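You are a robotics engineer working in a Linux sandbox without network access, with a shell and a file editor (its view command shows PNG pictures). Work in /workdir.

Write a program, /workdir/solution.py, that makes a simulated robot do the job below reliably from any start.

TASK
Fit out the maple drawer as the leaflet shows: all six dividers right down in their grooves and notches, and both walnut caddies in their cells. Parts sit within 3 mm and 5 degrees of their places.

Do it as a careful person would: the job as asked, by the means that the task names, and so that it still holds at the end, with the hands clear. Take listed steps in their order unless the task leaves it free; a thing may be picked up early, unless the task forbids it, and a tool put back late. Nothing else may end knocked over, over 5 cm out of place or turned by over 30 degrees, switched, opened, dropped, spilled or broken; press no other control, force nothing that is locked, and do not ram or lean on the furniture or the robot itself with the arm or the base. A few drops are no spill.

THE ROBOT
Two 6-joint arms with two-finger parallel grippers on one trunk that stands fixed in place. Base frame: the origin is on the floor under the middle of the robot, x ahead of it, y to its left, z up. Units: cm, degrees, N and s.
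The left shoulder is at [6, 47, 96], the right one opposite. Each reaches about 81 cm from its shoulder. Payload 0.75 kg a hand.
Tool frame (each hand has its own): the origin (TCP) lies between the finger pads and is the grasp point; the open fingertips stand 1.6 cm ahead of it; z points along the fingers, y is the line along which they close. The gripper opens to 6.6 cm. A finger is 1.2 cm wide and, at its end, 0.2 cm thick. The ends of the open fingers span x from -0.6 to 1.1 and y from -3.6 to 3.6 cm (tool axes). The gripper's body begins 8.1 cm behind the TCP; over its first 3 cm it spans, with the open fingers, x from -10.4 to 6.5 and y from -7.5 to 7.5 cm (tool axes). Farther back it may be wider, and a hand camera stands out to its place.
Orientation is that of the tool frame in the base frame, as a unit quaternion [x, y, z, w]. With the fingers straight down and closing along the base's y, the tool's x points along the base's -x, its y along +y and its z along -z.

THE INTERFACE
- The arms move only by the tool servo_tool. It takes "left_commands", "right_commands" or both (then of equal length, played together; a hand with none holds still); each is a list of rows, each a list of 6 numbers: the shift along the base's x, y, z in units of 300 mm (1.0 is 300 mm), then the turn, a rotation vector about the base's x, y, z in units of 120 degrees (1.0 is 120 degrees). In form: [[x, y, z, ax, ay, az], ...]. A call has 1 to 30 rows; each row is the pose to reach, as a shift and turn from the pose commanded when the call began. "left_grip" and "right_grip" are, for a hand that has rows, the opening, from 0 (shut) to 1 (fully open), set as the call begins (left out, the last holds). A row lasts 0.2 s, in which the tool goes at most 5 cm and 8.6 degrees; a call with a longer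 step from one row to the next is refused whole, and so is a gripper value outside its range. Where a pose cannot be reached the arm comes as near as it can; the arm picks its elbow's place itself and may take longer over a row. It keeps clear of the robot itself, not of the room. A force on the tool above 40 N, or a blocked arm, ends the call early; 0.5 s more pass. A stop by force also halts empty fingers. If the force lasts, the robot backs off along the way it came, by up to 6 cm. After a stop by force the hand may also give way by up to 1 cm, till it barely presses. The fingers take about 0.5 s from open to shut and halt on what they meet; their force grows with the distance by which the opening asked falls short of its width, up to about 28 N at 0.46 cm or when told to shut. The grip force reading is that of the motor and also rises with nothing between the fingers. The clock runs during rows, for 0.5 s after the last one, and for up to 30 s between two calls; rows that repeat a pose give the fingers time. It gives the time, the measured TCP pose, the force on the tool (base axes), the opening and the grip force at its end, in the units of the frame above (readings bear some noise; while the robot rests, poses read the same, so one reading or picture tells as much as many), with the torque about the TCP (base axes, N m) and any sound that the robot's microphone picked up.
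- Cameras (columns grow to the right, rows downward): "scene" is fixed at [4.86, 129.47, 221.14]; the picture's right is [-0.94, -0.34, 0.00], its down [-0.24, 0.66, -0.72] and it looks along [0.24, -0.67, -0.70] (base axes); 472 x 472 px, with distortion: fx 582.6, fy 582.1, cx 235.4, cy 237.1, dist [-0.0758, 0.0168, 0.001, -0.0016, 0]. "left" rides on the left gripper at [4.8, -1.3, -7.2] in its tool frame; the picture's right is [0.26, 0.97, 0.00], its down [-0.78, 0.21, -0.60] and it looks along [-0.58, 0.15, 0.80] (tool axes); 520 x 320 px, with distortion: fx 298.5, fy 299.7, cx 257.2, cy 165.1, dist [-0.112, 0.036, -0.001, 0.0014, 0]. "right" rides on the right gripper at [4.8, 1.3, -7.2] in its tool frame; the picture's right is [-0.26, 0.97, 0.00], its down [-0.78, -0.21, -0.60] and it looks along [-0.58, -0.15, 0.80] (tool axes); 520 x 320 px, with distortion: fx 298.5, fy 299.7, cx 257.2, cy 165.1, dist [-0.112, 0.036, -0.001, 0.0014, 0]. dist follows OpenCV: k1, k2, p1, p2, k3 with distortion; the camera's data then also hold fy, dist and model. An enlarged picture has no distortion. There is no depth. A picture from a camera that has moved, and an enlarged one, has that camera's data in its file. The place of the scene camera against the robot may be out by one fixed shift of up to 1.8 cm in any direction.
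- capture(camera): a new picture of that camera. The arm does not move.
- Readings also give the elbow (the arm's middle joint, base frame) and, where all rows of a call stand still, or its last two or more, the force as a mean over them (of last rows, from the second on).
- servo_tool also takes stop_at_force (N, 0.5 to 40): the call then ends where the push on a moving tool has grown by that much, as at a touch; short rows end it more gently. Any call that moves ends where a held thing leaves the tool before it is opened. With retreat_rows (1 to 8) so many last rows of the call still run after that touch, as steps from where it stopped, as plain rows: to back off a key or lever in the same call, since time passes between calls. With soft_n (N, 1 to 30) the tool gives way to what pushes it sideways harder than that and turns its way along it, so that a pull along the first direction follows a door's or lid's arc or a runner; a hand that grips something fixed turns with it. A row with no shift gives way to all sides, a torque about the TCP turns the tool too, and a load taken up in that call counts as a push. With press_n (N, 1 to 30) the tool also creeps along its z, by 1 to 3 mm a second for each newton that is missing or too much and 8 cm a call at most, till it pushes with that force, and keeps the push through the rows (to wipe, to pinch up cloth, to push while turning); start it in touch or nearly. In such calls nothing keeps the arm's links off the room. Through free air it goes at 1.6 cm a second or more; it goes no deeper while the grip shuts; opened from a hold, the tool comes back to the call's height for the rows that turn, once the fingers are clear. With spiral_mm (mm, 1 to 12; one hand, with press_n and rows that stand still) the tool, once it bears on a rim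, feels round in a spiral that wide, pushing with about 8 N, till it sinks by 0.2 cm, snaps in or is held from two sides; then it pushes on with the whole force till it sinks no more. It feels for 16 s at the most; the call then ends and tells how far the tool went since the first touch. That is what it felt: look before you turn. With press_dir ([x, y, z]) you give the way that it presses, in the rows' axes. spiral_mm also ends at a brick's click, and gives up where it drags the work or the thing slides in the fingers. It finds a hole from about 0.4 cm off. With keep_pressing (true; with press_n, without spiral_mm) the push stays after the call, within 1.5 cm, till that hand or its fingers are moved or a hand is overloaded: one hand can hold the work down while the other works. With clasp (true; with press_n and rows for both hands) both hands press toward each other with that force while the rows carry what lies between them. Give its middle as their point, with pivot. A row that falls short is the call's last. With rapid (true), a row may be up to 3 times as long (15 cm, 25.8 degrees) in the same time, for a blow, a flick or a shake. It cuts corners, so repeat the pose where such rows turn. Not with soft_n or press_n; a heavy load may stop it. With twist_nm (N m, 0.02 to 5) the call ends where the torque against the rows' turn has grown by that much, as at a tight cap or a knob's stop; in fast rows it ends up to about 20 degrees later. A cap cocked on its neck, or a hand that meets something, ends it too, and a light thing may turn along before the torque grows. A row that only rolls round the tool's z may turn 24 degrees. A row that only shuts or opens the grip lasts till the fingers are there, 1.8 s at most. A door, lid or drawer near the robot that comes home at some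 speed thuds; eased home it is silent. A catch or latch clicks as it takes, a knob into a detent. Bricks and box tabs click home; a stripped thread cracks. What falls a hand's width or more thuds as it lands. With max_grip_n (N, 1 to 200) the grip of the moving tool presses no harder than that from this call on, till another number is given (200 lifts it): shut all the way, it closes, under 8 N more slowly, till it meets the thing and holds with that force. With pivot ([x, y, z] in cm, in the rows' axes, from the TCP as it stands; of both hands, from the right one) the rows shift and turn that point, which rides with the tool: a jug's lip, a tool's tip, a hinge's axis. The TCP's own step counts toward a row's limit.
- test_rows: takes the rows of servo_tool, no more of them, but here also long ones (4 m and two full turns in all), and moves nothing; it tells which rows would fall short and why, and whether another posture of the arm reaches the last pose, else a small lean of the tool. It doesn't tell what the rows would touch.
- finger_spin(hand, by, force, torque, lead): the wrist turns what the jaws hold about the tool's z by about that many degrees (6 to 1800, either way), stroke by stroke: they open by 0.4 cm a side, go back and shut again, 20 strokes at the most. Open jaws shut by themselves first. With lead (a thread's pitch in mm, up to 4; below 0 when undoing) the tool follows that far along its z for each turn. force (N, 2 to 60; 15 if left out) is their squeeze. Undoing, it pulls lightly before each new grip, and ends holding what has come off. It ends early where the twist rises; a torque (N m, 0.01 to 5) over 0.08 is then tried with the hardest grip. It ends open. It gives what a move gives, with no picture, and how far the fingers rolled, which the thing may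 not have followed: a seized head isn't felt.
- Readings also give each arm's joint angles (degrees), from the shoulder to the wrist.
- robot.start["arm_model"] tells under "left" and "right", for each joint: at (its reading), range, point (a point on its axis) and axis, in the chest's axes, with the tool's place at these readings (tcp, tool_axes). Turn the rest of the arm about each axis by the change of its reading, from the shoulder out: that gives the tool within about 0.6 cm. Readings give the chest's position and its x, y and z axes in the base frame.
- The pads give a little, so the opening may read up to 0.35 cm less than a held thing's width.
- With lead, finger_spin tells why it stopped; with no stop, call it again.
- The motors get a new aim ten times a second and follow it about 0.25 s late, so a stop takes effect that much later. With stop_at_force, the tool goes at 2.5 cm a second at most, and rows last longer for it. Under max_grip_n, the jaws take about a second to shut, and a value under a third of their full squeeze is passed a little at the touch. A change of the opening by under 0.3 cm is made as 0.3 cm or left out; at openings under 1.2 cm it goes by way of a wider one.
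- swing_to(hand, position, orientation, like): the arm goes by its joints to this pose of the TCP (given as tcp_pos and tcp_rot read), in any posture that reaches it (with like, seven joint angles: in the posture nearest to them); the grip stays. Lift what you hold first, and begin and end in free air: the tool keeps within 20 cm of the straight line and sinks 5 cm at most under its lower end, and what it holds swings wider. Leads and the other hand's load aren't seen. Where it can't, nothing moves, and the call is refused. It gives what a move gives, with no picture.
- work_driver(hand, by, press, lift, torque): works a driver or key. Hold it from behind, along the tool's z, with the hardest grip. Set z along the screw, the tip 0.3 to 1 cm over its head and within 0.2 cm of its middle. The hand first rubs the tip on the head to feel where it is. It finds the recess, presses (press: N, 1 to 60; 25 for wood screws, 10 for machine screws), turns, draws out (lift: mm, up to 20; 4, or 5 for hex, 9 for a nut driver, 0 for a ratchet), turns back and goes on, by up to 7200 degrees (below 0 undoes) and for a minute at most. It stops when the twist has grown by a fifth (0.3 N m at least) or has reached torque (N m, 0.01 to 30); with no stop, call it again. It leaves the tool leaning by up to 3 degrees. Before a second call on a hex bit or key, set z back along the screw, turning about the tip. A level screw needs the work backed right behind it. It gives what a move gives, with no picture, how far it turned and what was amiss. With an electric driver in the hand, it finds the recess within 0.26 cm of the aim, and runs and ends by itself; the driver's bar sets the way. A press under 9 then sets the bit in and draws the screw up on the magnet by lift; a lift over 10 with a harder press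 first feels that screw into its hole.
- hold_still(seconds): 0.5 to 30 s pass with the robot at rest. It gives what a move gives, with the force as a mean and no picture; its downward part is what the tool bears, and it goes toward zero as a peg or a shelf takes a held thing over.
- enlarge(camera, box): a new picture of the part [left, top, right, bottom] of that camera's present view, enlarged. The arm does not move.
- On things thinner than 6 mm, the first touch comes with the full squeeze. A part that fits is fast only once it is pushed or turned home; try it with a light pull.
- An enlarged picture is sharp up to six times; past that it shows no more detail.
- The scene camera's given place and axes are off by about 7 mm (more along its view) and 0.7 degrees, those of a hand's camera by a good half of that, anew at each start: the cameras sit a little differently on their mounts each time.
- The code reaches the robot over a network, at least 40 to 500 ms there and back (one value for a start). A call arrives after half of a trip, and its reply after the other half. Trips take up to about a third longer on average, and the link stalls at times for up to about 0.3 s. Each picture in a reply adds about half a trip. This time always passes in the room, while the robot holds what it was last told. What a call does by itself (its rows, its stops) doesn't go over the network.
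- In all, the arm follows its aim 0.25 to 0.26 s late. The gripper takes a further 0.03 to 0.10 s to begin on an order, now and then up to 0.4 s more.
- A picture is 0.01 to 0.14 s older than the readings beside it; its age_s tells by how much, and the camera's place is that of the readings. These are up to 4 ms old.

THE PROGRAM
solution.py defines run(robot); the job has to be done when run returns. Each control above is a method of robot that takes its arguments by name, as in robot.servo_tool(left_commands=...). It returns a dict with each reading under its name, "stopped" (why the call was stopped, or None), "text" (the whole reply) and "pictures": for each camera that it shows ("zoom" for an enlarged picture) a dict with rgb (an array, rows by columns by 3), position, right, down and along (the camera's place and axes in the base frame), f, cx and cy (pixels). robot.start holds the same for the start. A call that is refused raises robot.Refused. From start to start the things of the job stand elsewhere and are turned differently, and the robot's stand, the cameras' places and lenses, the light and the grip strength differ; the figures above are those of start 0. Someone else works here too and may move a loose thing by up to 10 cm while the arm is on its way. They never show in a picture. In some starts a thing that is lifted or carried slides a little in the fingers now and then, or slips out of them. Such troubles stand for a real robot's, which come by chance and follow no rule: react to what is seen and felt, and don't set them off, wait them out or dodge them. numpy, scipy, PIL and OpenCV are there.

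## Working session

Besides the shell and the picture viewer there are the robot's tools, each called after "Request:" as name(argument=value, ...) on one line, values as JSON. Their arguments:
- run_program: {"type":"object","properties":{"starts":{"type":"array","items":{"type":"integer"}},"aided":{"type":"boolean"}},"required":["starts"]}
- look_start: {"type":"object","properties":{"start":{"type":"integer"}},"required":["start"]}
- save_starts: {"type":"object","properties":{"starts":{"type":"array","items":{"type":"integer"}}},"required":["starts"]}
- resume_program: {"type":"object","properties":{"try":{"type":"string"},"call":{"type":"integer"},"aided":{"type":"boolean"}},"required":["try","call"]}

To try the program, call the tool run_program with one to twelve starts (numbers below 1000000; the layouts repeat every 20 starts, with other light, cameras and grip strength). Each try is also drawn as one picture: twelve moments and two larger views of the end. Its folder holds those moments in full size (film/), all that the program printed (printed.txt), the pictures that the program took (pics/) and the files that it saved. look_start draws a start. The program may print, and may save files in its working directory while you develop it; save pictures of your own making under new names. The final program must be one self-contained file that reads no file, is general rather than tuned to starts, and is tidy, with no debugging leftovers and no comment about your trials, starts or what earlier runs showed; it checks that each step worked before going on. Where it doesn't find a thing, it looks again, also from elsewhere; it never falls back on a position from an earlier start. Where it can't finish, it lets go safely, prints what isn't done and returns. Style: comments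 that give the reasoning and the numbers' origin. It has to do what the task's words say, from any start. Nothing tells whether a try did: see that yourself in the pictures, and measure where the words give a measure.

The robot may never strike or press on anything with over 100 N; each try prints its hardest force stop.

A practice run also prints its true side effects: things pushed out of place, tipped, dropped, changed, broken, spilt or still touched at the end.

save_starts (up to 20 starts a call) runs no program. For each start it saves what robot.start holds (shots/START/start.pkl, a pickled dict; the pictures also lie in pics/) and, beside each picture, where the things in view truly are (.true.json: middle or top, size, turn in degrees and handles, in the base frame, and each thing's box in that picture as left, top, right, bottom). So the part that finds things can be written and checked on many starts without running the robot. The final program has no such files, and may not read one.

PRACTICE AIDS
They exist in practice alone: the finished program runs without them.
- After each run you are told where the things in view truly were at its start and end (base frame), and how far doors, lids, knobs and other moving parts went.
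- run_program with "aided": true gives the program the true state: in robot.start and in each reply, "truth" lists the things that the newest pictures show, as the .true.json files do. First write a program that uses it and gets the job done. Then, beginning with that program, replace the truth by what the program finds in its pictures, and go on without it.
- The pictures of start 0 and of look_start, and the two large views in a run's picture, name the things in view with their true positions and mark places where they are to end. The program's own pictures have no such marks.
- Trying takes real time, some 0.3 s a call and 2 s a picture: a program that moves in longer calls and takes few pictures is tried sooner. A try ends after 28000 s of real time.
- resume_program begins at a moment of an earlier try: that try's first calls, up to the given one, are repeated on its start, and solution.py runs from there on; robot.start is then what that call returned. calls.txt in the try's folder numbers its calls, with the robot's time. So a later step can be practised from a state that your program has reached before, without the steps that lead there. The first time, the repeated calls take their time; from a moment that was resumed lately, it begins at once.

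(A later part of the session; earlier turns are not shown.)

```bash
cd /workdir; cat dev/build.sh; wc -l src/*.py solution.py; cat dev/rec.py; cat dev/e6.py; ls runs | tail -15
```

```text
#!/bin/bash
# usage: build.sh [dev tail files...]; with none, the clean program
cd /workdir; cat src/p*.py > dev/core.py; cat src/p*.py dev/rec.py > dev/full.py
if [ $# = 0 ]; then cat src/p*.py | grep -v '# dbg$' > solution.py; else cat src/p*.py $(for f in "$@"; do echo dev/$f; done) > solution.py; fi
python3 -m py_compile solution.py && rm -rf __pycache__
   106 src/p0_head.py
   123 src/p1_model.py
    94 src/p2_filter.py
   232 src/p3_vision.py
   281 src/p4_arm.py
   263 src/p5_room.py
   139 src/p6_setup.py
   227 src/p7_plan.py
   312 src/p8_fit.py
   133 src/p9_job.py
  2010 solution.py
  3920 total
# ---- development only
import pickle, os, time
class Recorder:
    def __init__(s,robot):
        s._r=robot; s.Refused=robot.Refused; s.start=robot.start; s.calls=[]
    def __getattr__(s,name):
        f=getattr(s._r,name)
        def call(**kw):
            r=f(**kw); s.calls.append((name,kw,r)); return r
        return call
    def save(s): pickle.dump(dict(start=s.start,calls=s.calls),open('log.pkl','wb')); pickle.dump(LOOKLOG,open('looks.pkl','wb'))
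np.set_printoptions(precision=2,suppress=True,linewidth=200)
def draw(view,sc=2):
    im=np.clip(view.rgb,0,255).astype(np.uint8); im[view.hidden]=im[view.hidden]//2+np.array([0,0,70],np.uint8)
    im=cv2.resize(im,None,fx=sc,fy=sc,interpolation=cv2.INTER_CUBIC)
    return im
def overlay(w,view,sc=2):
    im=draw(view,sc); e=Edges(view,w.known,w.known[1:],5)
    for p in e.pixel: cv2.circle(im,tuple(np.round((p+.5)*sc-.5).astype(int)),1,(0,255,0),-1)
    return im
_examine=Workplace.examine
LOOKLOG=[]
DEV=dict(n=0,save=True,dir='.')
def examine(self,view,subject=None,**kw):
    t=time.process_time(); b=self.blur(view,self.drawer); before=[k.pose() for k in self.known]; view.refresh(); T0=view.T.copy()
    votes=_examine(self,view,subject,**kw); good=[k for k,v in votes.items() if v>0]; DEV['n']+=1; held=[a.held for a in self.arms if a.held]
    LOOKLOG.append(dict(n=DEV['n'],call=len(getattr(self.robot,'calls',[])),hidden=np.packbits(view.hidden),size=view.hidden.shape,f=view.f,centre=view.centre,T=view.T.copy(),T0=T0,before=before,
        names=[k.name for k in self.known],poses=[k.pose() for k in self.known],seen=[k in good for k in self.known],held=[k in held for k in self.known],subject=[k is subject for k in self.known],
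        cam='scene' if view.frame is self.scene else 'own' if any(a.held and a.hand is view.frame for a in self.arms) else 'hand'))
    cam='scene' if view.frame is self.scene else ([a.name for a in self.arms if a.hand is view.frame]+['pinned'])[0]
    print(f"  look {DEV['n']} call {len(getattr(self.robot,'calls',[]))} {cam} f{view.f:.0f} blur {b:.0f}",' '.join(f"{k.name[:3]}{'' if k in good else '!'}:{a:.2f}/{n}" for k,(a,n) in view.found.items() if n),f'{time.process_time()-t:.1f}s')
    if DEV['save']: cv2.imwrite(f"{DEV['dir']}/v{DEV['n']:03d}.jpg",overlay(self,view)[...,::-1])
    return votes
Workplace.examine=examine
def truth_of(robot,name,near):
    tr=[c[2]['truth'] for c in robot.calls[-6:] if c[2].get('truth')]
    key={'two-notch divider':'two-notch'}.get(name,name)
    ts=[t for t in (tr[-1] if tr else []) if key in t['name']]
    if not ts: return ''
    t=min(ts,key=lambda t:norm(np.array(t['centre'])-near)); return f"{t['centre']} {t['yaw']} {t['tilt']} {t['foot_top_z']}"
def note(self,arm,target,before,after):
    f=lambda e:'s%5.1f y%5.1f%5.1f d%5.1f%5.1f'%(10*e[0],*10*e[1],*10*e[2]); G=inv(arm.held.local)
    print('@  %5.1f%5.1f%5.1f%5.1f |'%tuple(10*np.array(target)),f(before),'->',f(after) if after else '',f'lean {np.arctan2(G[0,2],-G[2,2])/DEG:.1f}',G[[0,2],3],truth_of(self.robot,arm.held.name,arm.held.pose()[:3,3]) if after else '')
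Fitter.note=note
class Saver(pickle.Pickler):
    def persistent_id(s,o):
        if isinstance(o,Recorder): return 'robot'
        if isinstance(o,type) and globals().get(o.__name__) is o: return 'class:'+o.__name__
        if isinstance(o,Shape): return 'shape:'+[k for k,v in SHAPES.items() if v is o][0]
def checkpoint(w,tag):
    Saver(open(f'state_{tag}.pkl','wb')).dump((w,len(w.robot.calls)+DEV.get('base',0),{k:v for k,v in w.robot.start.items()})); print('checkpoint',tag,'at call',len(w.robot.calls)+DEV.get('base',0))
def restore(path,robot):
    class L(pickle.Unpickler):
        def persistent_load(s,k): return robot if k=='robot' else globals()[k[6:]] if k.startswith('class:') else SHAPES[k[6:]]
    w,n,start=L(open(path,'rb')).load(); DEV['base']=n; now=robot.start; robot.start=start
    return w,now
class End(BaseException): pass
class Replay:
    Refused=RuntimeError
    def __init__(s,path): L=pickle.load(open(path,'rb')); s.start=L['start']; s.log=L['calls']; s.n=0
    def __getattr__(s,name):
        def call(**kw):
            if s.n>=len(s.log): raise End
            n,k,r=s.log[s.n]; s.n+=1
            assert n==name and k.keys()==kw.keys(),(s.n,n,name,k.keys(),kw.keys())
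            return r
        return call
def note2(self,arm,target,miss):
    G=inv(arm.held.local)
    print('@@ h %5.1f miss'%(10*target[2,3]-6),(10*miss).round(1),f'lean {np.arctan2(G[0,2],-G[2,2])/DEG:.1f}',G[[0,2],3],truth_of(self.robot,arm.held.name,arm.held.pose()[:3,3]))
Fitter.note2=note2
_line=Arm.line
LAGLOG=[]
def line(self,B,pace=0.3,free=True,**o):
    q0=self.q.copy(); lags=self.lags.copy(); r=_line(self,B,pace,free,**o)
    if r and free: LAGLOG.append((self.name,q0,self.goal.copy(),self.q.copy(),lags,self.held is not None,pace)); pickle.dump(LAGLOG,open('lag.pkl','wb'))
    return r
Arm.line=line
_run=run
_rec=Survey.recognise
def recognise(self,part,near,likely,views):
    DEV['r']=DEV.get('r',0)+1
    if DEV['r']>2 and DEV['r']<30: Saver(open(f"rec_{DEV['r']}.pkl",'wb')).dump(((self,part,near,likely,views,truth_all(self.robot)),0,self.robot.start))
    _rec(self,part,near,likely,views); print('   truth',truth_of(self.robot,part.name,apply(part.pose(),part.shape.middle)),'rec',DEV['r'],'drawer',self.drawer.pose()[:3,3])
def truth_all(robot): return [c[2]['truth'] for c in robot.calls[-8:] if c[2].get('truth')]
Survey.recognise=recognise
_send=Arm.send
def send(self,*a,**k):
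    if len(self.robot.calls)>DEV.get('cap',1000): raise End
    return _send(self,*a,**k)
Arm.send=send
import builtins
def print(*a,**k):
    with open('dbg.txt','a') as f: builtins.print(*a,file=f)
    if str(a[0] if a else '').startswith(('Trying','Giving','Not in','The drawer','real','CAPPED','While')): builtins.print(*a)
def run(robot):
    rec=Recorder(robot); t=time.time()
    try: _run(rec)
    except End: print('CAPPED')
    finally: rec.save(); print('real',round(time.time()-t),'cpu',round(time.process_time()),'calls',len(rec.calls))
017_start18
017_start2
017_start8
018_start10
018_start16
018_start19
018_start21
018_start23
018_start25
018_start34
018_start35
018_start47
018_start57
018_start6
018_start9
```

```bash
cd /workdir; cat src/p0_head.py src/p1_model.py src/p2_filter.py
```

```text
"""Fit out the maple drawer: six dividers and two caddies, as the leaflet shows.

The arms' readings are off by several degrees, while a groove takes a divider only
within about 2 mm. So the kit itself serves as a calibration target: one Kalman filter
holds the errors of both arms and all cameras and the pose of every part, and each
picture corrects it by the edges of a model of the kit. One hand carries a part while
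the other hand's camera watches it go in.

Units are cm and radians. A pose is a 4 x 4 matrix; a small step of a pose is a
6-vector (shift, rotation vector) in that pose's own axes.
"""
import collections
import functools
import itertools

import cv2
import numpy as np
from scipy.spatial.transform import Rotation

DEG = np.pi / 180
X, Y, Z = 0, 1, 2


class Trouble(Exception):
    """A step could not be done; the text says why."""


class Astray(Trouble):
    """A part is not where it was believed to be."""


# ---------------------------------------------------------------- poses

def rot(axis, angle):
    c, s = np.cos(angle), np.sin(angle)
    i, j = (axis + 1) % 3, (axis + 2) % 3
    R = np.eye(3)
    R[i, i] = R[j, j] = c
    R[j, i], R[i, j] = s, -s
    return R


def pose(R=None, p=(0, 0, 0)):
    T = np.eye(4)
    T[:3, 3] = p
    if R is not None:
        T[:3, :3] = R
    return T


def inv(T):
    return pose(T[:3, :3].T, -T[:3, :3].T @ T[:3, 3])


def apply(T, points):
    return np.asarray(points) @ T[:3, :3].T + T[:3, 3]


def moved(T, balls):
    """Balls are rows [x, y, z, radius]."""
    return np.c_[apply(T, balls[:, :3]), balls[:, 3]]


def raised(T, height):
    return pose(p=(0, 0, height)) @ T


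def step(d):
    """The pose that a step leads to."""
    return pose(cv2.Rodrigues(np.array(d[3:], float))[0], d[:3])


def unstep(T):
    return np.r_[T[:3, 3], Rotation.from_matrix(T[:3, :3]).as_rotvec()]


def gap(A, B):
    """Shift and turn from B to A, in the axes in which both are given."""
    return unstep(pose(A[:3, :3] @ B[:3, :3].T, A[:3, 3] - B[:3, 3]))


def skew(p):
    return np.cross(np.eye(3), p)


def adjoint(T):
    """Carries a step in the axes of T over to the axes in which T is given."""
    A = np.zeros((6, 6))
    A[:3, :3] = A[3:, 3:] = T[:3, :3]
    A[:3, 3:] = skew(T[:3, 3]) @ T[:3, :3]
    return A


def spread(shift, degrees):
    """Standard deviations of a step, from one number or three for each half."""
    return np.r_[np.broadcast_to(shift, 3), np.broadcast_to(degrees, 3) * DEG]


def norm(v):
    return np.linalg.norm(v, axis=-1)


def unit(v):
    return v / (norm(v)[..., None] + 1e-12)


# ---------------------------------------------------------------- the kit
# Kit axes: origin under the drawer's middle, x to its back, y to its left. A part's
# origin is under its middle, with x along its length. Sizes are measured on the parts.

TABLE, BOARD = 74.0, 1.2                # the table's height, the board's thickness
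RIM, FLOOR, WALL = 6.4, 0.6, 1.2        # the drawer's rim and floor above the board; its walls
HALF_X, HALF_Y = 13.5, 16.5             # the drawer's outside
SLOT, GROOVE, NOTCH = 0.72, 0.4, 2.6    # width of grooves and notches; their depths
THICK, TALL = 0.6, 5.0                  # a divider's section
BACK_RAIL, FRONT_RAIL = 6.1, -4.1       # x of the grooves in the side walls
INNER, OUTER = 5.1, 10.2                # y of the cross and of the short dividers
SHORT_AT = -7.6                         # x of a short divider's middle
CELL = (9.35, 10.35)                    # middle of the back left cell


class Shape:
    """Boxes [x0, x1, y0, y1, z0, z1] with others cut out of them, and the edges of that."""

    def __init__(self, wood, solid, cut=()):
        self.wood = wood
        every = np.array(list(solid) + list(cut), float).reshape(-1, 3, 2)
        grid = [np.unique(every[:, a].round(4)) for a in range(3)]
        cells = np.meshgrid(*[(g[1:] + g[:-1]) / 2 for g in grid], indexing='ij')
        full = np.zeros(cells[0].shape, bool)
        for k, box in enumerate(every):
            inside = [(c > lo) & (c < hi) for c, (lo, hi) in zip(cells, box)]
            full[np.all(inside, 0)] = k < len(solid)
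        self.boxes = np.array([[[g[i] for g, i in zip(grid, corner)] for corner in box]
                               for box in self._merge(full)])
        self.low, self.high = self.boxes[:, 0].min(0), self.boxes[:, 1].max(0)
        self.corners = np.array(list(itertools.product(*zip(self.low, self.high))))
        self.hulls = [self.corners]     # boxes in which to look for its colour
        self.middle, self.half = every[0].mean(1), np.ptp(every[0], axis=1) / 2     # of its main box
        self.flips = self.about_middle([np.eye(3)] + [rot(axis, np.pi) for axis in (X, Y, Z)])     # alike in outline
        # Points 1.2 mm apart along the edges, short of the corners, which are eased.
        points, along, edge = [], [], []
        for k, (a, b) in enumerate(self._creases(full, grid)):
            n = max(1, int((norm(b - a) - 0.4) / 0.12))
            points.append((a + b) / 2 + np.outer(np.arange(n) - (n - 1) / 2, unit(b - a)) * 0.12)
            along += [unit(b - a)] * n
            edge += [k] * n
        self.points, self.along, self.edge = np.concatenate(points), np.array(along), np.array(edge)

    def about_middle(self, turns):
        return [pose(R, self.middle - R @ self.middle) for R in turns]

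    @staticmethod
    def _merge(full):
        """Few large boxes of cells that cover the full ones."""
        left = full.copy()
        while left.any():
            low = np.argwhere(left)[0]
            high = low + 1
            for a in (Z, Y, X):
                grow = np.eye(3, dtype=int)[a]
                while high[a] < full.shape[a] and full[tuple(map(slice, low, high + grow))].all():
                    high = high + grow
            left[tuple(map(slice, low, high))] = False
            yield low, high

    @staticmethod
    def _creases(full, grid):
        """An edge runs where one or three of the four cells round a grid line are full."""
        for a in range(3):
            b, c = (a + 1) % 3, (a + 2) % 3
            F = np.pad(full.transpose(a, b, c), 1).astype(int)
            code = F[:, :-1, :-1] + 2 * F[:, 1:, :-1] + 4 * F[:, :-1, 1:] + 8 * F[:, 1:, 1:]
            code[~np.isin(code, (1, 2, 4, 8, 7, 11, 13, 14))] = 0
            for j, k in np.argwhere(code.any(0)):
                breaks = np.flatnonzero(np.diff(code[:, j, k]))
                for first, last in zip(breaks, breaks[1:]):
                    if code[last, j, k]:
                        ends = np.zeros((2, 3))
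                        ends[:, a], ends[:, b], ends[:, c] = grid[a][[first, last]], grid[b][j], grid[c][k]
                        yield ends


def drawer_shape():
    x, y, h = HALF_X - WALL, HALF_Y - WALL, SLOT / 2
    cut = [[-x, x, -y, y]]
    cut += [[at - h, at + h, -y - GROOVE, y + GROOVE] for at in (BACK_RAIL, FRONT_RAIL)]
    cut += [[-x - GROOVE, x + GROOVE, at - h, at + h] for at in (-INNER, INNER)]
    cut += [[-x - GROOVE, 0, at - h, at + h] for at in (-OUTER, OUTER)]
    return Shape('maple', [[-HALF_X, HALF_X, -HALF_Y, HALF_Y, 0, RIM]], [c + [FLOOR, RIM] for c in cut])


def divider_shape(length, notches, open_upward):
    across, heights = [-THICK / 2, THICK / 2], [TALL - NOTCH, TALL] if open_upward else [0, NOTCH]
    return Shape('cherry', [[-length / 2, length / 2] + across + [0, TALL]],
                 [[at - SLOT / 2, at + SLOT / 2] + across + heights for at in notches])


def caddy_shape():
    """Its x runs along the raised partition, by which it is held like a divider."""
    shape = Shape('walnut', [[-2.8, 2.8, -4.65, 4.65, 0, 4.6], [-2.4, 2.4, -0.4, 0.4, 0, 5.6]],
                  [[-2.4, 2.4, -4.25, -0.4, 0.4, 4.6], [-2.4, 2.4, 0.4, 4.25, 0.4, 4.6]])
    # The open top counts twice, as the sides are easily taken for shadows.
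    shape.hulls = [shape.corners.clip((-9, -9, bottom), (9, 9, 4.6)) for bottom in (0, 4.5)]
    shape.flips = shape.about_middle([rot(Y, k * np.pi / 2) for k in range(4)])
    return shape


# The dividers stand along x in racks on the board: kind, y of the rack, x of its blocks.
RACKS = [('two-notch divider', 28.0, 8.5), ('four-notch divider', 22.5, 8.5),
         ('cross divider', -22.5, 8.5), ('cross divider', -28.0, 8.5),
         ('short divider', -33.5, 2.5), ('short divider', -39.0, 2.5)]


def board_shape():
    blocks = [[sx * x - 0.8, sx * x + 0.8] + sorted([y + sy * 0.35, y + sy * 1.15]) + [0, 1.2]
              for _, y, x in RACKS for sx in (-1, 1) for sy in (-1, 1)]
    return Shape('board', [[-16, 16, -44, 44, -BOARD, 0]] + blocks)


SHAPES = {'board': board_shape(),
          'drawer': drawer_shape(),
          'two-notch divider': divider_shape(31.3, (-INNER, INNER), True),
          'four-notch divider': divider_shape(31.3, (-OUTER, -INNER, INNER, OUTER), True),
          'cross divider': divider_shape(25.3, (FRONT_RAIL, BACK_RAIL), False),
          'short divider': divider_shape(10.1, (FRONT_RAIL - SHORT_AT,), False),
          'caddy': caddy_shape()}


# ---------------------------------------------------------------- what is believed

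class Belief:
    """One Kalman filter over all frames: x is a correction on trial, P the covariance."""

    def __init__(self):
        self.frames, self.x, self.P = [], np.zeros(0), np.zeros((0, 0))

    def add(self, frame):
        self.frames.append(frame)
        self.x, self.P = np.pad(self.x, (0, 6)), np.pad(self.P, (0, 6))
        return slice(len(self.x) - 6, len(self.x))

    def solve(self, H, b):
        """The correction that best suits both the belief and the equations H x = b."""
        return self.P @ np.linalg.solve(np.eye(len(b)) + H @ self.P, b)

    def explain(self, A, change):
        """Add the likeliest correction x with A x = change to the one on trial."""
        self.x += self.P @ A.T @ np.linalg.solve(A @ self.P @ A.T + 1e-9 * np.eye(len(A)), change)

    def accept(self, H):
        """Keep the correction on trial, which rests on the information H."""
        P = np.linalg.solve(np.eye(len(H)) + self.P @ H, self.P)
        self.P = (P + P.T) / 2
        for frame in self.frames:
            frame.settle()
        self.x[:] = 0


class Frame:
    """An uncertain pose that rides on another frame, or on the robot's base."""

    def __init__(self, belief, parent, local, sigma):
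        self.belief, self.slot = belief, belief.add(self)
        self.reset(parent, local, sigma)

    def reset(self, parent, local, sigma):
        self.parent, self.local = parent, local
        self.belief.P[self.slot, :] = self.belief.P[:, self.slot] = 0
        self.loosen(sigma)

    def loosen(self, sigma, about=np.eye(4)):
        """Allow for an unseen step, given in the axes of a pose on this frame."""
        A = adjoint(about) * sigma
        self.belief.P[self.slot, self.slot] += A @ A.T

    def relax(self, kept, sigma, rest=np.eye(4)):
        """Forget some of what is known about a frame that plays round a pose of rest."""
        self.belief.P[self.slot, :] *= kept
        self.belief.P[:, self.slot] *= kept
        self.loosen(sigma * np.sqrt(1 - kept ** 2))
        self.local = rest @ step(kept * unstep(inv(rest) @ self.local))

    def settle(self):
        self.local = self.own_pose()

    def own_pose(self):
        return self.local @ step(self.belief.x[self.slot])

    def own_motion(self):
        return np.eye(6)

    def pose(self):
        return self.parent.pose() @ self.own_pose() if self.parent else self.own_pose()

    def motion(self):
        """How the correction x moves this frame, as a step in the base's axes."""
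        J = self.parent.motion() if self.parent else np.zeros((6, len(self.belief.x)))
        J[:, self.slot] += adjoint(self.pose()) @ self.own_motion()
        return J

    def motion_against(self, other):
        """The same as seen from another frame, as a step in this frame's axes."""
        return adjoint(inv(self.pose())) @ (self.motion() - other.motion())

    def doubt_against(self, other):
        A = self.motion_against(other)
        return A @ self.belief.P @ A.T

    def pose_in(self, other):
        return inv(other.pose()) @ self.pose()


class Body(Frame):
    """A thing of the kit."""

    def __init__(self, belief, name, parent, local, sigma):
        super().__init__(belief, parent, local, sigma)
        self.name, self.shape = name, SHAPES[name]
        self.seat = None        # its place in the drawer, once it is in there
        self.unmoved = False    # whether a search has just found it where it was thought to be
```

```bash
cd /workdir; cat src/p3_vision.py src/p4_arm.py
```

```text
# ---------------------------------------------------------------- pictures

SHADE = 0.12    # wood grows redder in the shade: log red/green by this much of log brightness


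def grown(mask, pixels):
    return cv2.dilate(mask.astype(np.uint8), np.ones((2 * pixels + 1,) * 2, np.uint8)) > 0


class View:
    """A pinhole camera that rides on a frame, with the pixels that the robot hides."""

    def __init__(self, frame, mount, f, centre, size):
        self.frame, self.mount, self.f, self.centre = frame, mount, f, np.array(centre)
        self.size = np.array(size)
        self.hidden = np.zeros(size[::-1], bool)
        self.refresh()

    def refresh(self):
        self.T = self.frame.pose() @ self.mount

    def pin(self, frame):
        """Tie the view to a frame that stays, as its camera moves on."""
        self.frame, self.mount = frame, inv(frame.pose()) @ self.T
        return self

    def project(self, points):
        C = apply(inv(self.T), points)
        return C[..., :2] / np.maximum(C[..., 2:], 0.1) * self.f + self.centre, C[..., 2]

    def pixel_size(self, point):
        return norm(point - self.T[:3, 3]) / self.f

    def rays(self, pixels):
        return np.c_[(pixels - self.centre) / self.f, np.ones(len(pixels))] @ self.T[:3, :3].T

    def outline(self, points):
        """The pixels that the hull of these points covers."""
        mask = np.zeros(self.hidden.shape, np.uint8)
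        cv2.fillConvexPoly(mask, cv2.convexHull(self.project(points)[0].round().astype(np.int32)), 1)
        return mask > 0

    def discs(self, balls, extra=0.0):
        """The pixels that balls [x, y, z, radius] cover."""
        mask = np.zeros(self.hidden.shape, np.uint8)
        for pixel, depth, radius in zip(*self.project(balls[:, :3]), balls[:, 3] + extra):
            if depth > radius:
                cv2.circle(mask, tuple(map(int, pixel)), int(1.15 * self.f * radius / depth), 1, -1)
        return mask > 0

    def develop(self, rgb):
        """Take a picture in and sort its pixels by colour. The light differs, so colours
        are taken against the pale wood that fills most of any picture of the table."""
        self.rgb = cv2.GaussianBlur(rgb.astype(np.float32), (0, 0), 0.7)
        log = np.log(self.rgb + 4)
        light, red, yellow = log.mean(2), log[..., 0] - log[..., 1], log[..., 1] - log[..., 2]
        wood = (light >= np.percentile(light, 55)) & (abs(yellow - 0.3) < 0.2) & (abs(red - 0.13) < 0.15)
        wood |= not wood.any()
        light, red, yellow = (a - np.median(a[wood]) for a in (light, red, yellow))
        tint = red + SHADE * light
        self.colours = {'cherry': np.clip((tint - 0.11) / 0.1, 0, 1) * (yellow > -0.15),
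                        'walnut': np.clip(np.min([-0.45 - light, 4 * (red - yellow - 0.04), 5 * (0.15 - tint),
                                                  4 * (red + 0.08), 4 * (yellow + 0.32)], 0) / 0.25, 0, 1)}
        self.colours['walnut'][light < -1.9] = 1        # the inside of a caddy shows no colour
        grey = (light < -0.45) & (red < 0.03) & (yellow < -0.06) | (light < 0) & (red < -0.1) & (yellow < -0.2)
        self.grey = cv2.morphologyEx(grey.astype(np.uint8), cv2.MORPH_OPEN, np.ones((3, 3), np.uint8)) > 0


def cast(bodies, origin, rays):
    """For each ray the distance (in lengths of the ray), body and normal that it first meets."""
    every = np.arange(len(rays))
    far, which, normal = np.full(len(rays), 1e3), np.full(len(rays), -1), np.zeros((len(rays), 3))
    for k, body in enumerate(bodies):
        T = body.pose()
        local = rays @ T[:3, :3] + 1e-9
        t = (body.shape.boxes[:, :, None] - apply(inv(T), origin)) / local
        entry = t.min(1)
        near = entry.max(2)
        near[(near > t.max(1).min(2)) | (near < 0)] = np.inf
        box = near.argmin(0)
        hit = near[box, every] < far
        axis = entry[box, every].argmax(1)
        far[hit], which[hit] = near[box, every][hit], k
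        normal[hit] = (T[:3, :3].T[axis] * -np.sign(local[every, axis])[:, None])[hit]
    return far, which, normal


class Edges:
    """Points on the edges of the wanted bodies that a view should show, some pixels apart."""

    def __init__(self, view, bodies, wanted, spacing=6):
        view.refresh()
        found = [self._points(view, body, spacing) for body in wanted]
        self.owner = np.repeat(np.arange(len(wanted)), [len(f[0]) for f in found])
        self.pixel, self.depth, self.across, self.slope, self.edge = map(np.concatenate, zip(*found))
        self.edge = self.edge * len(wanted) + self.owner
        self._keep(cast(bodies, view.T[:3, 3], view.rays(self.pixel))[0] > self.depth - 0.06)

    def _keep(self, which):
        for name, values in vars(self).items():
            setattr(self, name, values[which])

    @staticmethod
    def _points(view, body, spacing):
        T, shape = body.pose(), body.shape
        pixel, depth = view.project(apply(T, shape.points))
        inside = (depth > 1.5) & (pixel > 3).all(1) & (pixel < view.size - 4).all(1)
        advance = np.minimum(norm(np.diff(pixel, axis=0, prepend=pixel[:1])), spacing)
        advance[np.diff(shape.edge, prepend=-1) != 0] = spacing
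        keep = np.flatnonzero(inside & (np.diff(np.cumsum(advance) // spacing, prepend=-1) > 0))
        keep = keep[~view.hidden[tuple(pixel[keep].round().astype(int).T[::-1])]]
        points, pixel, depth = shape.points[keep], pixel[keep], depth[keep]
        along = unit(view.project(apply(T, points + 0.01 * shape.along[keep]))[0] - pixel)
        across = along[:, ::-1] * [-1, 1]
        # Pixels that the edge moves across itself for each component of a step of the body.
        inward = -(across * (pixel - view.centre)).sum(1) / view.f
        push = np.c_[across, inward] * (view.f / depth)[:, None] @ view.T[:3, :3].T @ T[:3, :3]
        return pixel, depth, across, np.c_[push, np.cross(points, push)], shape.edge[keep]

    def expect(self, view, bodies):
        """Drop the edges between flush faces, and note where the cherry begins (+1) or ends (-1)."""
        cherry = np.array([body.shape.wood == 'cherry' for body in bodies] + [False]) * 1
        sides = []
        for sign in (-1, 1):
            rays = view.rays(self.pixel + 1.3 * sign * self.across)
            far, which, normal = cast(bodies, view.T[:3, 3], rays)
            sides.append((which, normal, rays * far[:, None]))
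        (which0, normal0, hit0), (which1, normal1, hit1) = sides
        self.redder = cherry[which1] - cherry[which0]
        self._keep((which0 != which1) | ((normal0 * normal1).sum(1) < 0.9) | (abs(((hit1 - hit0) * normal0).sum(1)) > 0.1))

    def measure(self, view, reach):
        """Offsets and strengths (0 to 1) of the three best steps in the picture across each edge.
        Shadows decide which side is brighter, so a step may go either way. Only the tint is
        sure: it rises by about 0.2 into the cherry. In the dark, an edge counts for less."""
        offsets = np.arange(-reach - 2, reach + 2.1, 0.5)
        along = self.across[:, None, None, ::-1] * [1, -1] * np.array([[-2], [0], [2]])
        grid = self.pixel[:, None, None] + self.across[:, None, None] * offsets[:, None, None] + along
        u, v = grid.reshape(len(grid), -1, 2).astype(np.float32).transpose(2, 0, 1)
        colour = cv2.remap(view.rgb, u, v, cv2.INTER_CUBIC, borderMode=cv2.BORDER_REPLICATE)
        colour = colour.reshape(len(grid), -1, 3, 3).mean(2)
        hidden = cv2.remap(view.hidden.astype(np.uint8), u, v, cv2.INTER_NEAREST, borderValue=1)
        hidden = hidden.reshape(len(grid), -1, 3).any(2)[:, 2:-2]
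        self.count = np.minimum(colour.mean((1, 2)) / 60, 1)
        rise = colour[:, 2:] - colour[:, :-2]
        ratio = rise / (cv2.blur(colour, (13, 1))[:, 1:-1] + 20)
        light, red = ratio.mean(2), ratio[..., 0] - ratio[..., 1]
        tint = 4.5 * cv2.blur(red + SHADE * light, (9, 1))[:, 1:-1]       # its change over 4.5 px
        suits = np.where(self.redder[:, None], np.clip(self.redder[:, None] * tint / 0.12, 0.1, 1), 1)
        score = (light ** 2 + (2 * red) ** 2) / 0.14 ** 2       # 1 for an edge of average contrast
        peak = score[:, 1:-1]
        peak = peak * suits * ((peak > score[:, :-2]) & (peak >= score[:, 2:]) & ~hidden)
        i, j = np.arange(len(grid))[:, None], np.argsort(-peak, 1)[:, :3]
        a, b, c = (norm(rise)[i, j + k] for k in range(3))
        fine = np.clip(0.25 * (a - c) / np.minimum(a - 2 * b + c, -1e-6), -0.75, 0.75)
        return offsets[j + 2] + fine, np.minimum(peak, suits)[i, j]

    def precision(self, view):
        """Weight of each point: 0.5 px of noise of its own, and an error that it shares
        with its whole edge, 0.25 px from blur and 0.15 mm from the model."""
        _, edge, count = np.unique(self.edge, return_inverse=True, return_counts=True)
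        return 1 / (0.5 ** 2 + count[edge] / 2 * (0.25 ** 2 + (0.015 * view.f / self.depth) ** 2))


def fit_edges(belief, views, bodies, wanted):
    """Put the correction on trial that lays the model's edges on those in the pictures. Gives
    its information, and the numbers of edge points found and expected, by view and body."""
    for reach in (10, 5, 2.5):
        terms = []
        for v, view in enumerate(views):
            edges = Edges(view, bodies, wanted)
            edges.expect(view, bodies)
            if len(edges.owner) >= 10:
                J = np.zeros((len(edges.owner), len(belief.x)))
                for k, body in enumerate(wanted):
                    J[edges.owner == k] = edges.slope[edges.owner == k] @ body.motion_against(view.frame)
                terms.append((J, *edges.measure(view, reach), edges.precision(view), edges.count,
                              v * len(wanted) + edges.owner))
        if not terms:
            return np.zeros_like(belief.P), *np.zeros((2, len(views), len(wanted)))
        J, offsets, strengths, precision, count, owner = map(np.concatenate, zip(*terms))
        window = np.minimum(reach, 2 + 3 * np.sqrt(abs((J @ belief.P * J).sum(1))))
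        offsets = offsets + (J @ belief.x)[:, None]
        for narrowing in 0.75 ** np.arange(7):
            width = np.maximum(0.9, 0.75 * window * narrowing)
            miss = (offsets - (J @ belief.x)[:, None]) / width[:, None]
            weights = strengths * np.exp(-0.5 * miss ** 2)
            weights /= weights.sum(1, keepdims=True) + 0.15      # the rest: no edge is the right one
            trust = J.T * (precision * (0.9 / width))
            H = trust * weights.sum(1) @ J
            belief.x = belief.solve(H, trust @ (weights * offsets).sum(1))
    return H, *(np.bincount(owner, w, len(views) * len(wanted)).reshape(len(views), -1)
                for w in (count * weights.sum(1), count))


BOX_EDGES = np.array([(i, i | bit) for i in range(8) for bit in (1, 2, 4) if not i & bit])


def covered(view, sums, corners):
    """Sum of a map over the outline of each of many boxes; sums runs along the map's rows."""
    pixel = view.project(corners)[0].astype(np.float32)
    top, bottom = (np.clip(a, 0, view.size[1] - 1) for a in (pixel[..., 1].min(1), pixel[..., 1].max(1)))
    rows = top[:, None] + np.outer(bottom - top, np.arange(0.5, 20, dtype=np.float32) / 20)
    a, b = pixel[:, None, BOX_EDGES[:, 0]], pixel[:, None, BOX_EDGES[:, 1]]
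    t = (rows[..., None] - a[..., 1]) / (b[..., 1] - a[..., 1] + 1e-4)
    column, crosses = a[..., 0] + t * (b[..., 0] - a[..., 0]), (t >= 0) & (t <= 1)
    left, right = np.where(crosses, column, 1e4).min(2), np.where(crosses, column, -1).max(2)
    left, right = (np.clip(c + 0.5, 0, view.size[0]).astype(int) for c in (np.minimum(left, right), right))
    rows = rows.round().astype(int)
    return (sums[rows, right] - sums[rows, left]).mean(1) * (bottom - top)


def search(looks, T, boxes, doubt, tries, rng):
    """The pose round T, drawn from the covariance doubt, that lays the boxes riding on it on most
    evidence in the looks (view, evidence). The best draws are varied less and less."""
    looks = [(view, np.pad(np.cumsum(evidence, 1), ((0, 0), (1, 0))) * view.pixel_size(T[:3, 3]) ** 2)
             for view, evidence in looks]
    values, vectors = np.linalg.eigh(doubt)
    root = vectors * np.sqrt(abs(values))
    draws = np.r_[np.zeros((1, 6)), 1.3 * rng.normal(size=(tries, 6))]
    for width in (0.5, 0.3, 0.2, 0.12, 0.07, 0.04, 0.02, 0):
        draws = draws.clip(-3.2, 3.2)
        steps = draws @ root.T
        R = Rotation.from_euler('xyz', steps[:, 3:]).as_matrix()
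        score = sum(covered(view, sums, apply(T, corners @ R.transpose(0, 2, 1) + steps[:, None, :3]))
                    for corners in boxes for view, sums in looks)
        best = np.argsort(0.002 * abs(score.max()) * (draws ** 2).sum(1) - score)[:25]
        draws = np.r_[draws[best], np.repeat(draws[best], 16, 0) + width * rng.normal(size=(400, 6))]
    search.score = score[best[0]]  # dbg
    return T @ pose(R[best[0]], steps[best[0], :3])


# ---------------------------------------------------------------- the arms

JOINTS = [0, 1, 3, 4, 5, 6]             # the readings list a third joint that never moves
DOWN = np.diag([-1.0, 1.0, -1.0])       # fingers down, closing along y
OPEN = 6.6

# Outline of the open +y finger as its camera sees it, in tool axes: upper edge, the tip's
# two corners, lower edge. Triangulated from the two hand cameras.
FINGER = np.array([[1.69, 4.82, -2.0], [0.95, 3.33, 1.6], [-0.03, 3.28, 1.48], [-1.23, 3.6, -2.0]])


def finger_balls(opening):
    """Balls [x, y, z, radius] in tool axes that fill the fingers; they taper as FINGER does."""
    balls = []
    for back in (0.3, 1.0, 1.9, 3.0, 4.4, 6.2, 8.2):
        radius = max(0.3, 0.1 + 0.21 * back)
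        for x in (-0.05 - 0.33 * back + radius, 0.95 + 0.2 * back - radius):
            balls += [[x, side * (opening / 2 + radius), 1.6 - back, radius] for side in (-1, 1)]
    return np.array(balls)


# The rest of the hand, as the other hand's camera shows it: the fingers' rail, the housing
# and its bracket, the camera on either side, motor and wrist.
HAND_BALLS = np.array([[0.6, y, -10.0, 2.6] for y in (-5, 0, 5)] + [[-8.0, 0, -10.8, 3.2], [-4.0, 0, -12.0, 2.5]]
                      + [[5.3, y, -8.3, 1.5] for y in (-1.3, 1.3)] + [[0, 0, -14.5, 3.5], [0, 0, -20.0, 4.0]])


SHUN = 2.5      # the robot keeps its hands and arms about this far apart by its own rules


@functools.lru_cache(maxsize=64)
def hand_balls(opening, extra=0.0):
    return np.r_[finger_balls(opening), HAND_BALLS + [0, 0, 0, extra]]


class Linkage(Frame):
    """An arm's six joints from the shoulder on. What is uncertain is each joint's zero."""

    def __init__(self, belief, parent, model):
        super().__init__(belief, parent, None, np.full(6, 3 * DEG))
        points = np.array(model['point'])
        self.side = np.sign(model['axis'][0][Z])      # the left arm counts three joints backward
        self.lengths = norm(np.diff([points[1], points[3], points[5], model['tcp']], axis=0))
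        upper = rot(Z, -self.side * model['at'][0] * DEG) @ (points[3] - points[1])
        self.crank = np.arctan2(upper[X], upper[Z]) - model['at'][1] * DEG     # the elbow is set off
        self.limits = np.array(model['range'])[JOINTS] * DEG
        self.q, self.zeros = np.zeros(6), np.zeros(6)

    def forward(self, q):
        """The tool's pose, and the axis of each joint and a point on it."""
        A = rot(Z, self.side * q[0])
        B = A @ rot(Y, q[1] + q[2] - np.pi / 2)
        C = B @ rot(X, self.side * q[3]) @ rot(Y, q[4])
        elbow = A @ rot(Y, q[1] + self.crank)[:, Z] * self.lengths[0]
        wrist = elbow + B[:, X] * self.lengths[1]
        T = pose(C @ rot(X, self.side * q[5]) @ rot(Y, np.pi / 2), wrist + C[:, X] * self.lengths[2])
        axes = np.array([self.side * A[:, Z], A[:, Y], A[:, Y], self.side * B[:, X], C[:, Y], self.side * C[:, X]])
        return T, axes, np.array([np.zeros(3), np.zeros(3), elbow, wrist, wrist, wrist])

    def backward(self, T):
        """Joint angles, elbow up, that put the tool at T; None where it is too far."""
        (a, b, c), R = self.lengths, T[:3, :3]
        wrist = T[:3, 3] - R[:, Z] * c
        far = norm(wrist)
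        if not 15 < far < a + b:
            return None
        heading = np.arctan2(wrist[Y], wrist[X])
        lean = np.arccos(wrist[Z] / far) - np.arccos((a * a + far * far - b * b) / (2 * a * far))
        bend = np.arccos((far * far - a * a - b * b) / (2 * a * b))
        M = (rot(Z, heading) @ rot(Y, lean + bend - np.pi / 2)).T @ R @ rot(Y, -np.pi / 2)
        return np.array([self.side * heading, lean - self.crank, bend + self.crank,
                         self.side * np.arctan2(M[1, 0], -M[2, 0]), np.arccos(np.clip(M[0, 0], -1, 1)),
                         self.side * np.arctan2(M[0, 1], M[0, 2])])

    def rates(self, q):
        """Shift and turn of the tool, in the shoulder's axes, for each joint's turn."""
        T, axes, points = self.forward(q)
        return np.c_[np.cross(axes, T[:3, 3] - points), axes].T

    def true_angles(self):
        return self.q + self.zeros + self.belief.x[self.slot]

    def settle(self):
        self.zeros = self.zeros + self.belief.x[self.slot]

    def own_pose(self):
        return self.forward(self.true_angles())[0]

    def own_motion(self):
        return adjoint(pose(self.own_pose()[:3, :3].T)) @ self.rates(self.true_angles())


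class Arm:
    """One arm, moved by its joints: rows are the poses of chosen joint angles, so that none
    can be out of reach. Angles q are those that the motors read."""

    WANDER = spread(0.04, 0.06)     # what the calibration leaves unexplained, anew in each posture

    def __init__(self, robot, name, belief, arms):
        self.robot, self.name, self.belief, self.arms = robot, name, belief, arms
        model, picture = robot.start['arm_model'][name], robot.start['pictures'][name]
        self.shoulder = np.array(model['point'][1]) + np.round(robot.start['chest position'], 1)
        self.base = Frame(belief, None, pose(p=self.shoulder), spread(0.6, (0.6, 0.6, 0.3)))
        self.links = Linkage(belief, self.base, model)
        self.wrist = Frame(belief, self.links, pose(), spread(0.5, 0.4))
        self.hand = Frame(belief, self.wrist, pose(), self.WANDER)      # carries the camera
        self.tool = Frame(belief, self.hand, pose(), spread((0.04, 0.03, 0.08), 0.3))
        self.held, self.width = None, 0.0       # the part in the fingers, and its width there
        self.lags = np.zeros((2, 6))
        self.read(robot.start)
        self.mount = inv(pose(p=self.shoulder) @ self.links.forward(self.q)[0]) @ camera_pose(picture)
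        self.goal = self.aim = None     # the angles last wanted, and those commanded for them
        self.aim_known = False

    @property
    def q(self):
        return self.links.q

    def read(self, reply):
        """Take in the readings. They are rounded, so tool pose and elbow sharpen the angles."""
        value = lambda key: np.array(reply[f'{self.name}_{key}'], float)
        q = value('joint angles')[JOINTS] * DEG
        T, axes, points = self.links.forward(q)
        told = pose(Rotation.from_quat(value('tcp_rot')).as_matrix(), value('tcp_pos') - self.shoulder)
        elbow_rates = np.cross(axes, points[2] - points).T * (np.arange(6) < 2)
        weights = 1 / np.repeat([0.015, 0.001, 0.015, 0.0006, 0.0006], 3)     # noise of each kind
        A = np.r_[self.links.rates(q), elbow_rates, np.eye(6)] * weights[:, None]
        b = np.r_[gap(told, T), value('elbow') - self.shoulder - points[2], np.zeros(6)] * weights
        self.opening, self.time = float(value('opening')), float(reply['time_s'])
        self.arrive(q + np.linalg.lstsq(A, b, rcond=None)[0])

    def read_camera(self, picture):
        """A picture comes without readings, but the joints creep; its camera's place tells how far."""
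        told = pose(p=-self.shoulder) @ camera_pose(picture) @ inv(self.mount)
        self.arrive(self.q + np.linalg.solve(self.links.rates(self.q), gap(told, self.links.forward(self.q)[0])))

    def arrive(self, q):
        self.hand.relax(np.exp(-norm(q - self.q) / (40 * DEG)), self.WANDER)
        self.links.q = q

    # Where things are for given angles, and the other way round.

    def tip(self):
        return self.wrist.local @ self.hand.local @ self.tool.local

    def tool_at(self, q):
        return self.base.local @ self.links.forward(q + self.links.zeros)[0] @ self.tip()

    def angles_for(self, T, margin=6 * DEG):
        """Angles that truly put the tool at T. None near a joint's limit, or where elbow or
        wrist are so straight that the robot might take the other way round them."""
        true = self.links.backward(inv(self.base.local) @ T @ inv(self.tip()))
        if true is None:
            return None
        q = true - self.links.zeros
        free = np.minimum(q - self.links.limits[:, 0], self.links.limits[:, 1] - q).min()
        bend = min(min(q[2], true[2]) - self.links.crank - 3 * DEG, q[4], true[4])
        return q if free > 0.6 * margin and bend > 3 * DEG + 2 * margin else None

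    def balls(self, q=None, opening=None):
        """Balls [x, y, z, radius] that fill fingers, hand and arm."""
        q = self.q if q is None else q
        balls = moved(self.tool_at(q), hand_balls(self.opening if opening is None else opening))
        shoulder, elbow, wrist = apply(self.base.local, self.links.forward(q + self.links.zeros)[2][1:4])
        links = np.r_[np.linspace(shoulder, elbow, 6)[2:], np.linspace(elbow, wrist, 8)[1:-1]]
        return np.r_[balls, np.c_[links, np.full(len(links), 4.5)]]

    # Moving.

    def lag(self, q, way):
        """How far the command must lead the angles q, for joints that turn up (+1), down (-1)
        or not at all (0): the sag under the arm's weight, plus the friction, which grows with
        that load. The figures are this type of arm's means; self.lags learns the rest."""
        T, axes, points = self.links.forward(q)
        elbow, wrist = points[2], points[3]
        load = np.zeros(6)      # N m, from the links' masses in kg and the joints that bear them
        for mass, centre, n in ((0.8, 0.7 * elbow, 2), (0.75, (elbow + wrist) / 2, 3),
                                (0.9, 0.6 * wrist + 0.4 * T[:3, 3], 5)):
            load[:n] += (axes * np.cross(centre - points, [0, 0, -0.0981 * mass])).sum(1)[:n]
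        sag = np.array([0, -0.15 - 0.13 * load[1], -0.6, -load[3], -0.08, 0]) * DEG
        friction = np.array([0.26, 0.15 + 0.08 * load[1], 0.34, 0.12, 0.14, 0.22]) * DEG
        return sag + self.lags[0] + way * (friction + self.lags[1])

    def aim_at(self, q):
        """Command the angles outright. Rows count from the commanded pose, which no reading
        tells, so it is set like this whenever that count is in doubt."""
        aim = q + self.lag(q, 0)
        T = self.links.forward(aim)[0]
        try:
            reply = self.robot.swing_to(hand=self.name, position=(T[:3, 3] + self.shoulder).tolist(),
                                        orientation=Rotation.from_matrix(T[:3, :3]).as_quat().tolist(),
                                        like=np.insert(q / DEG, 2, 0).tolist())
        except self.robot.Refused:      # it is tried again after the next move through free air
            print('   swing refused')  # dbg
            return
        self.goal, self.aim, self.aim_known = q, aim, True
        for arm in self.arms:
            arm.read(reply)

    def stay(self):
        """Begin afresh from where the arm is. At the start and after a stop, the command is near."""
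        self.goal, self.aim, self.aim_known = self.q, self.q, False
        self.aim_at(self.q)

    def send(self, aims, **options):
        """Play commanded angles as rows; False if the robot stopped early or fell short. Twenty
        rows of 8 degrees stay under the half turn that a rotation vector can tell."""
        scale = np.repeat([30, 120 * DEG], 3)
        for first in range(0, len(aims), 20):
            batch, T = aims[first:first + 20], self.links.forward(self.aim)[0]
            rows = [(gap(self.links.forward(aim)[0], T) / scale).tolist() for aim in batch]
            reply = self.robot.servo_tool(**{f'{self.name}_commands': rows}, **options)
            self.aim = batch[-1]
            for arm in self.arms:
                arm.read(reply)
            why = reply['stopped'] or next((line for line in reply['text'].splitlines() if 'out of reach' in line), '')
            if why:
                print(f'The {self.name} arm: {why}')
                self.stay()
                return False
        return True

    def travel(self, route):
        """Go through the angles of a route, at up to 4.5 cm and 8 degrees a row."""
        corners = [self.aim] + [q + self.lag(q, 0) for q in route]
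        fine = np.concatenate([np.linspace(a, b, 24, endpoint=False) for a, b in zip(corners, corners[1:])]
                              + [corners[-1:]])
        poses = [self.links.forward(aim)[0] for aim in fine]
        steps = np.array([gap(b, a) for a, b in zip(poses, poses[1:])])
        rows = np.r_[0, np.cumsum(np.maximum(norm(steps[:, :3]) / 4.5, norm(steps[:, 3:]) / (7.8 * DEG)) + 1e-9)]
        pace = np.r_[0.3, 0.7, np.ones(int(rows[-1])), 0.6, 0.3, 0.1, 0]      # ease in and out
        marks = np.cumsum(pace) / pace.sum() * rows[-1]
        self.goal = route[-1]
        arrived = self.send(np.array([np.interp(marks, rows, column) for column in fine.T]).T)
        if arrived and not self.aim_known:
            self.aim_at(self.goal)
        return arrived

    def line(self, B, pace=0.3, free=True, **options):
        """Take the tool straight to B, pace cm a row, leading each joint by its lag. Where it
        ends in free air, what is left over improves the lags; only in part, since the joints
        stick and slip by some 0.15 degrees at random. False if the robot stopped early."""
        A = self.tool_at(self.goal)
        whole = unstep(inv(A) @ B)
        count = int(max(norm(whole[:3]), 12 * norm(whole[3:])) / pace) + 2
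        aims, way, last = [self.aim], np.zeros(6), self.q
        for share in np.linspace(0, 1, count + 1)[1:]:
            q = self.angles_for(A @ step(share * whole), 2 * DEG)
            if q is None:
                raise Trouble(f'the {self.name} arm does not reach')
            moves = abs(q - last) > 0.04 * DEG
            way, last = np.where(moves, np.sign(q - last), way), np.where(moves, q, last)
            aims.append(np.where(way != 0, q + self.lag(q, way), aims[-1]))
        self.goal = q
        arrived = self.send(aims[1:] + aims[-1:] * 2 + [q + self.lag(q, 0)], **options)   # led on, they would creep
        if arrived and free and norm(gap(self.tool.pose(), B)[:3]) > 0.8:       # more than any lag
            print('   far miss', gap(self.tool.pose(), B)[:3])  # dbg
            self.aim_at(q)
        elif arrived and free and self.aim_known:
            left = np.clip(q - self.q, -0.5 * DEG, 0.5 * DEG) * abs(way)
            self.lags = np.clip(self.lags + [0.25 * left, 0.08 * way * left], -0.5 * DEG, 0.5 * DEG)
        return arrived

    def grip(self, opening):
        """Open or shut the fingers, without moving."""
        self.send([self.aim] * 3, **{f'{self.name}_grip': min(opening / OPEN, 1.0)})

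    def grips(self):
        """Whether the opening suits the width; things read about 1 mm thinner between the pads."""
        return abs(self.opening + 0.1 - self.width) < 0.3

    def check_grip(self):
        if self.held and not self.grips():
            raise Astray(f'the {self.held.name} has left the fingers')


def camera_pose(picture):
    axes = np.array([picture['right'], picture['down'], picture['along']]).T
    return pose(Rotation.from_matrix(axes).as_matrix(), picture['position'])
```

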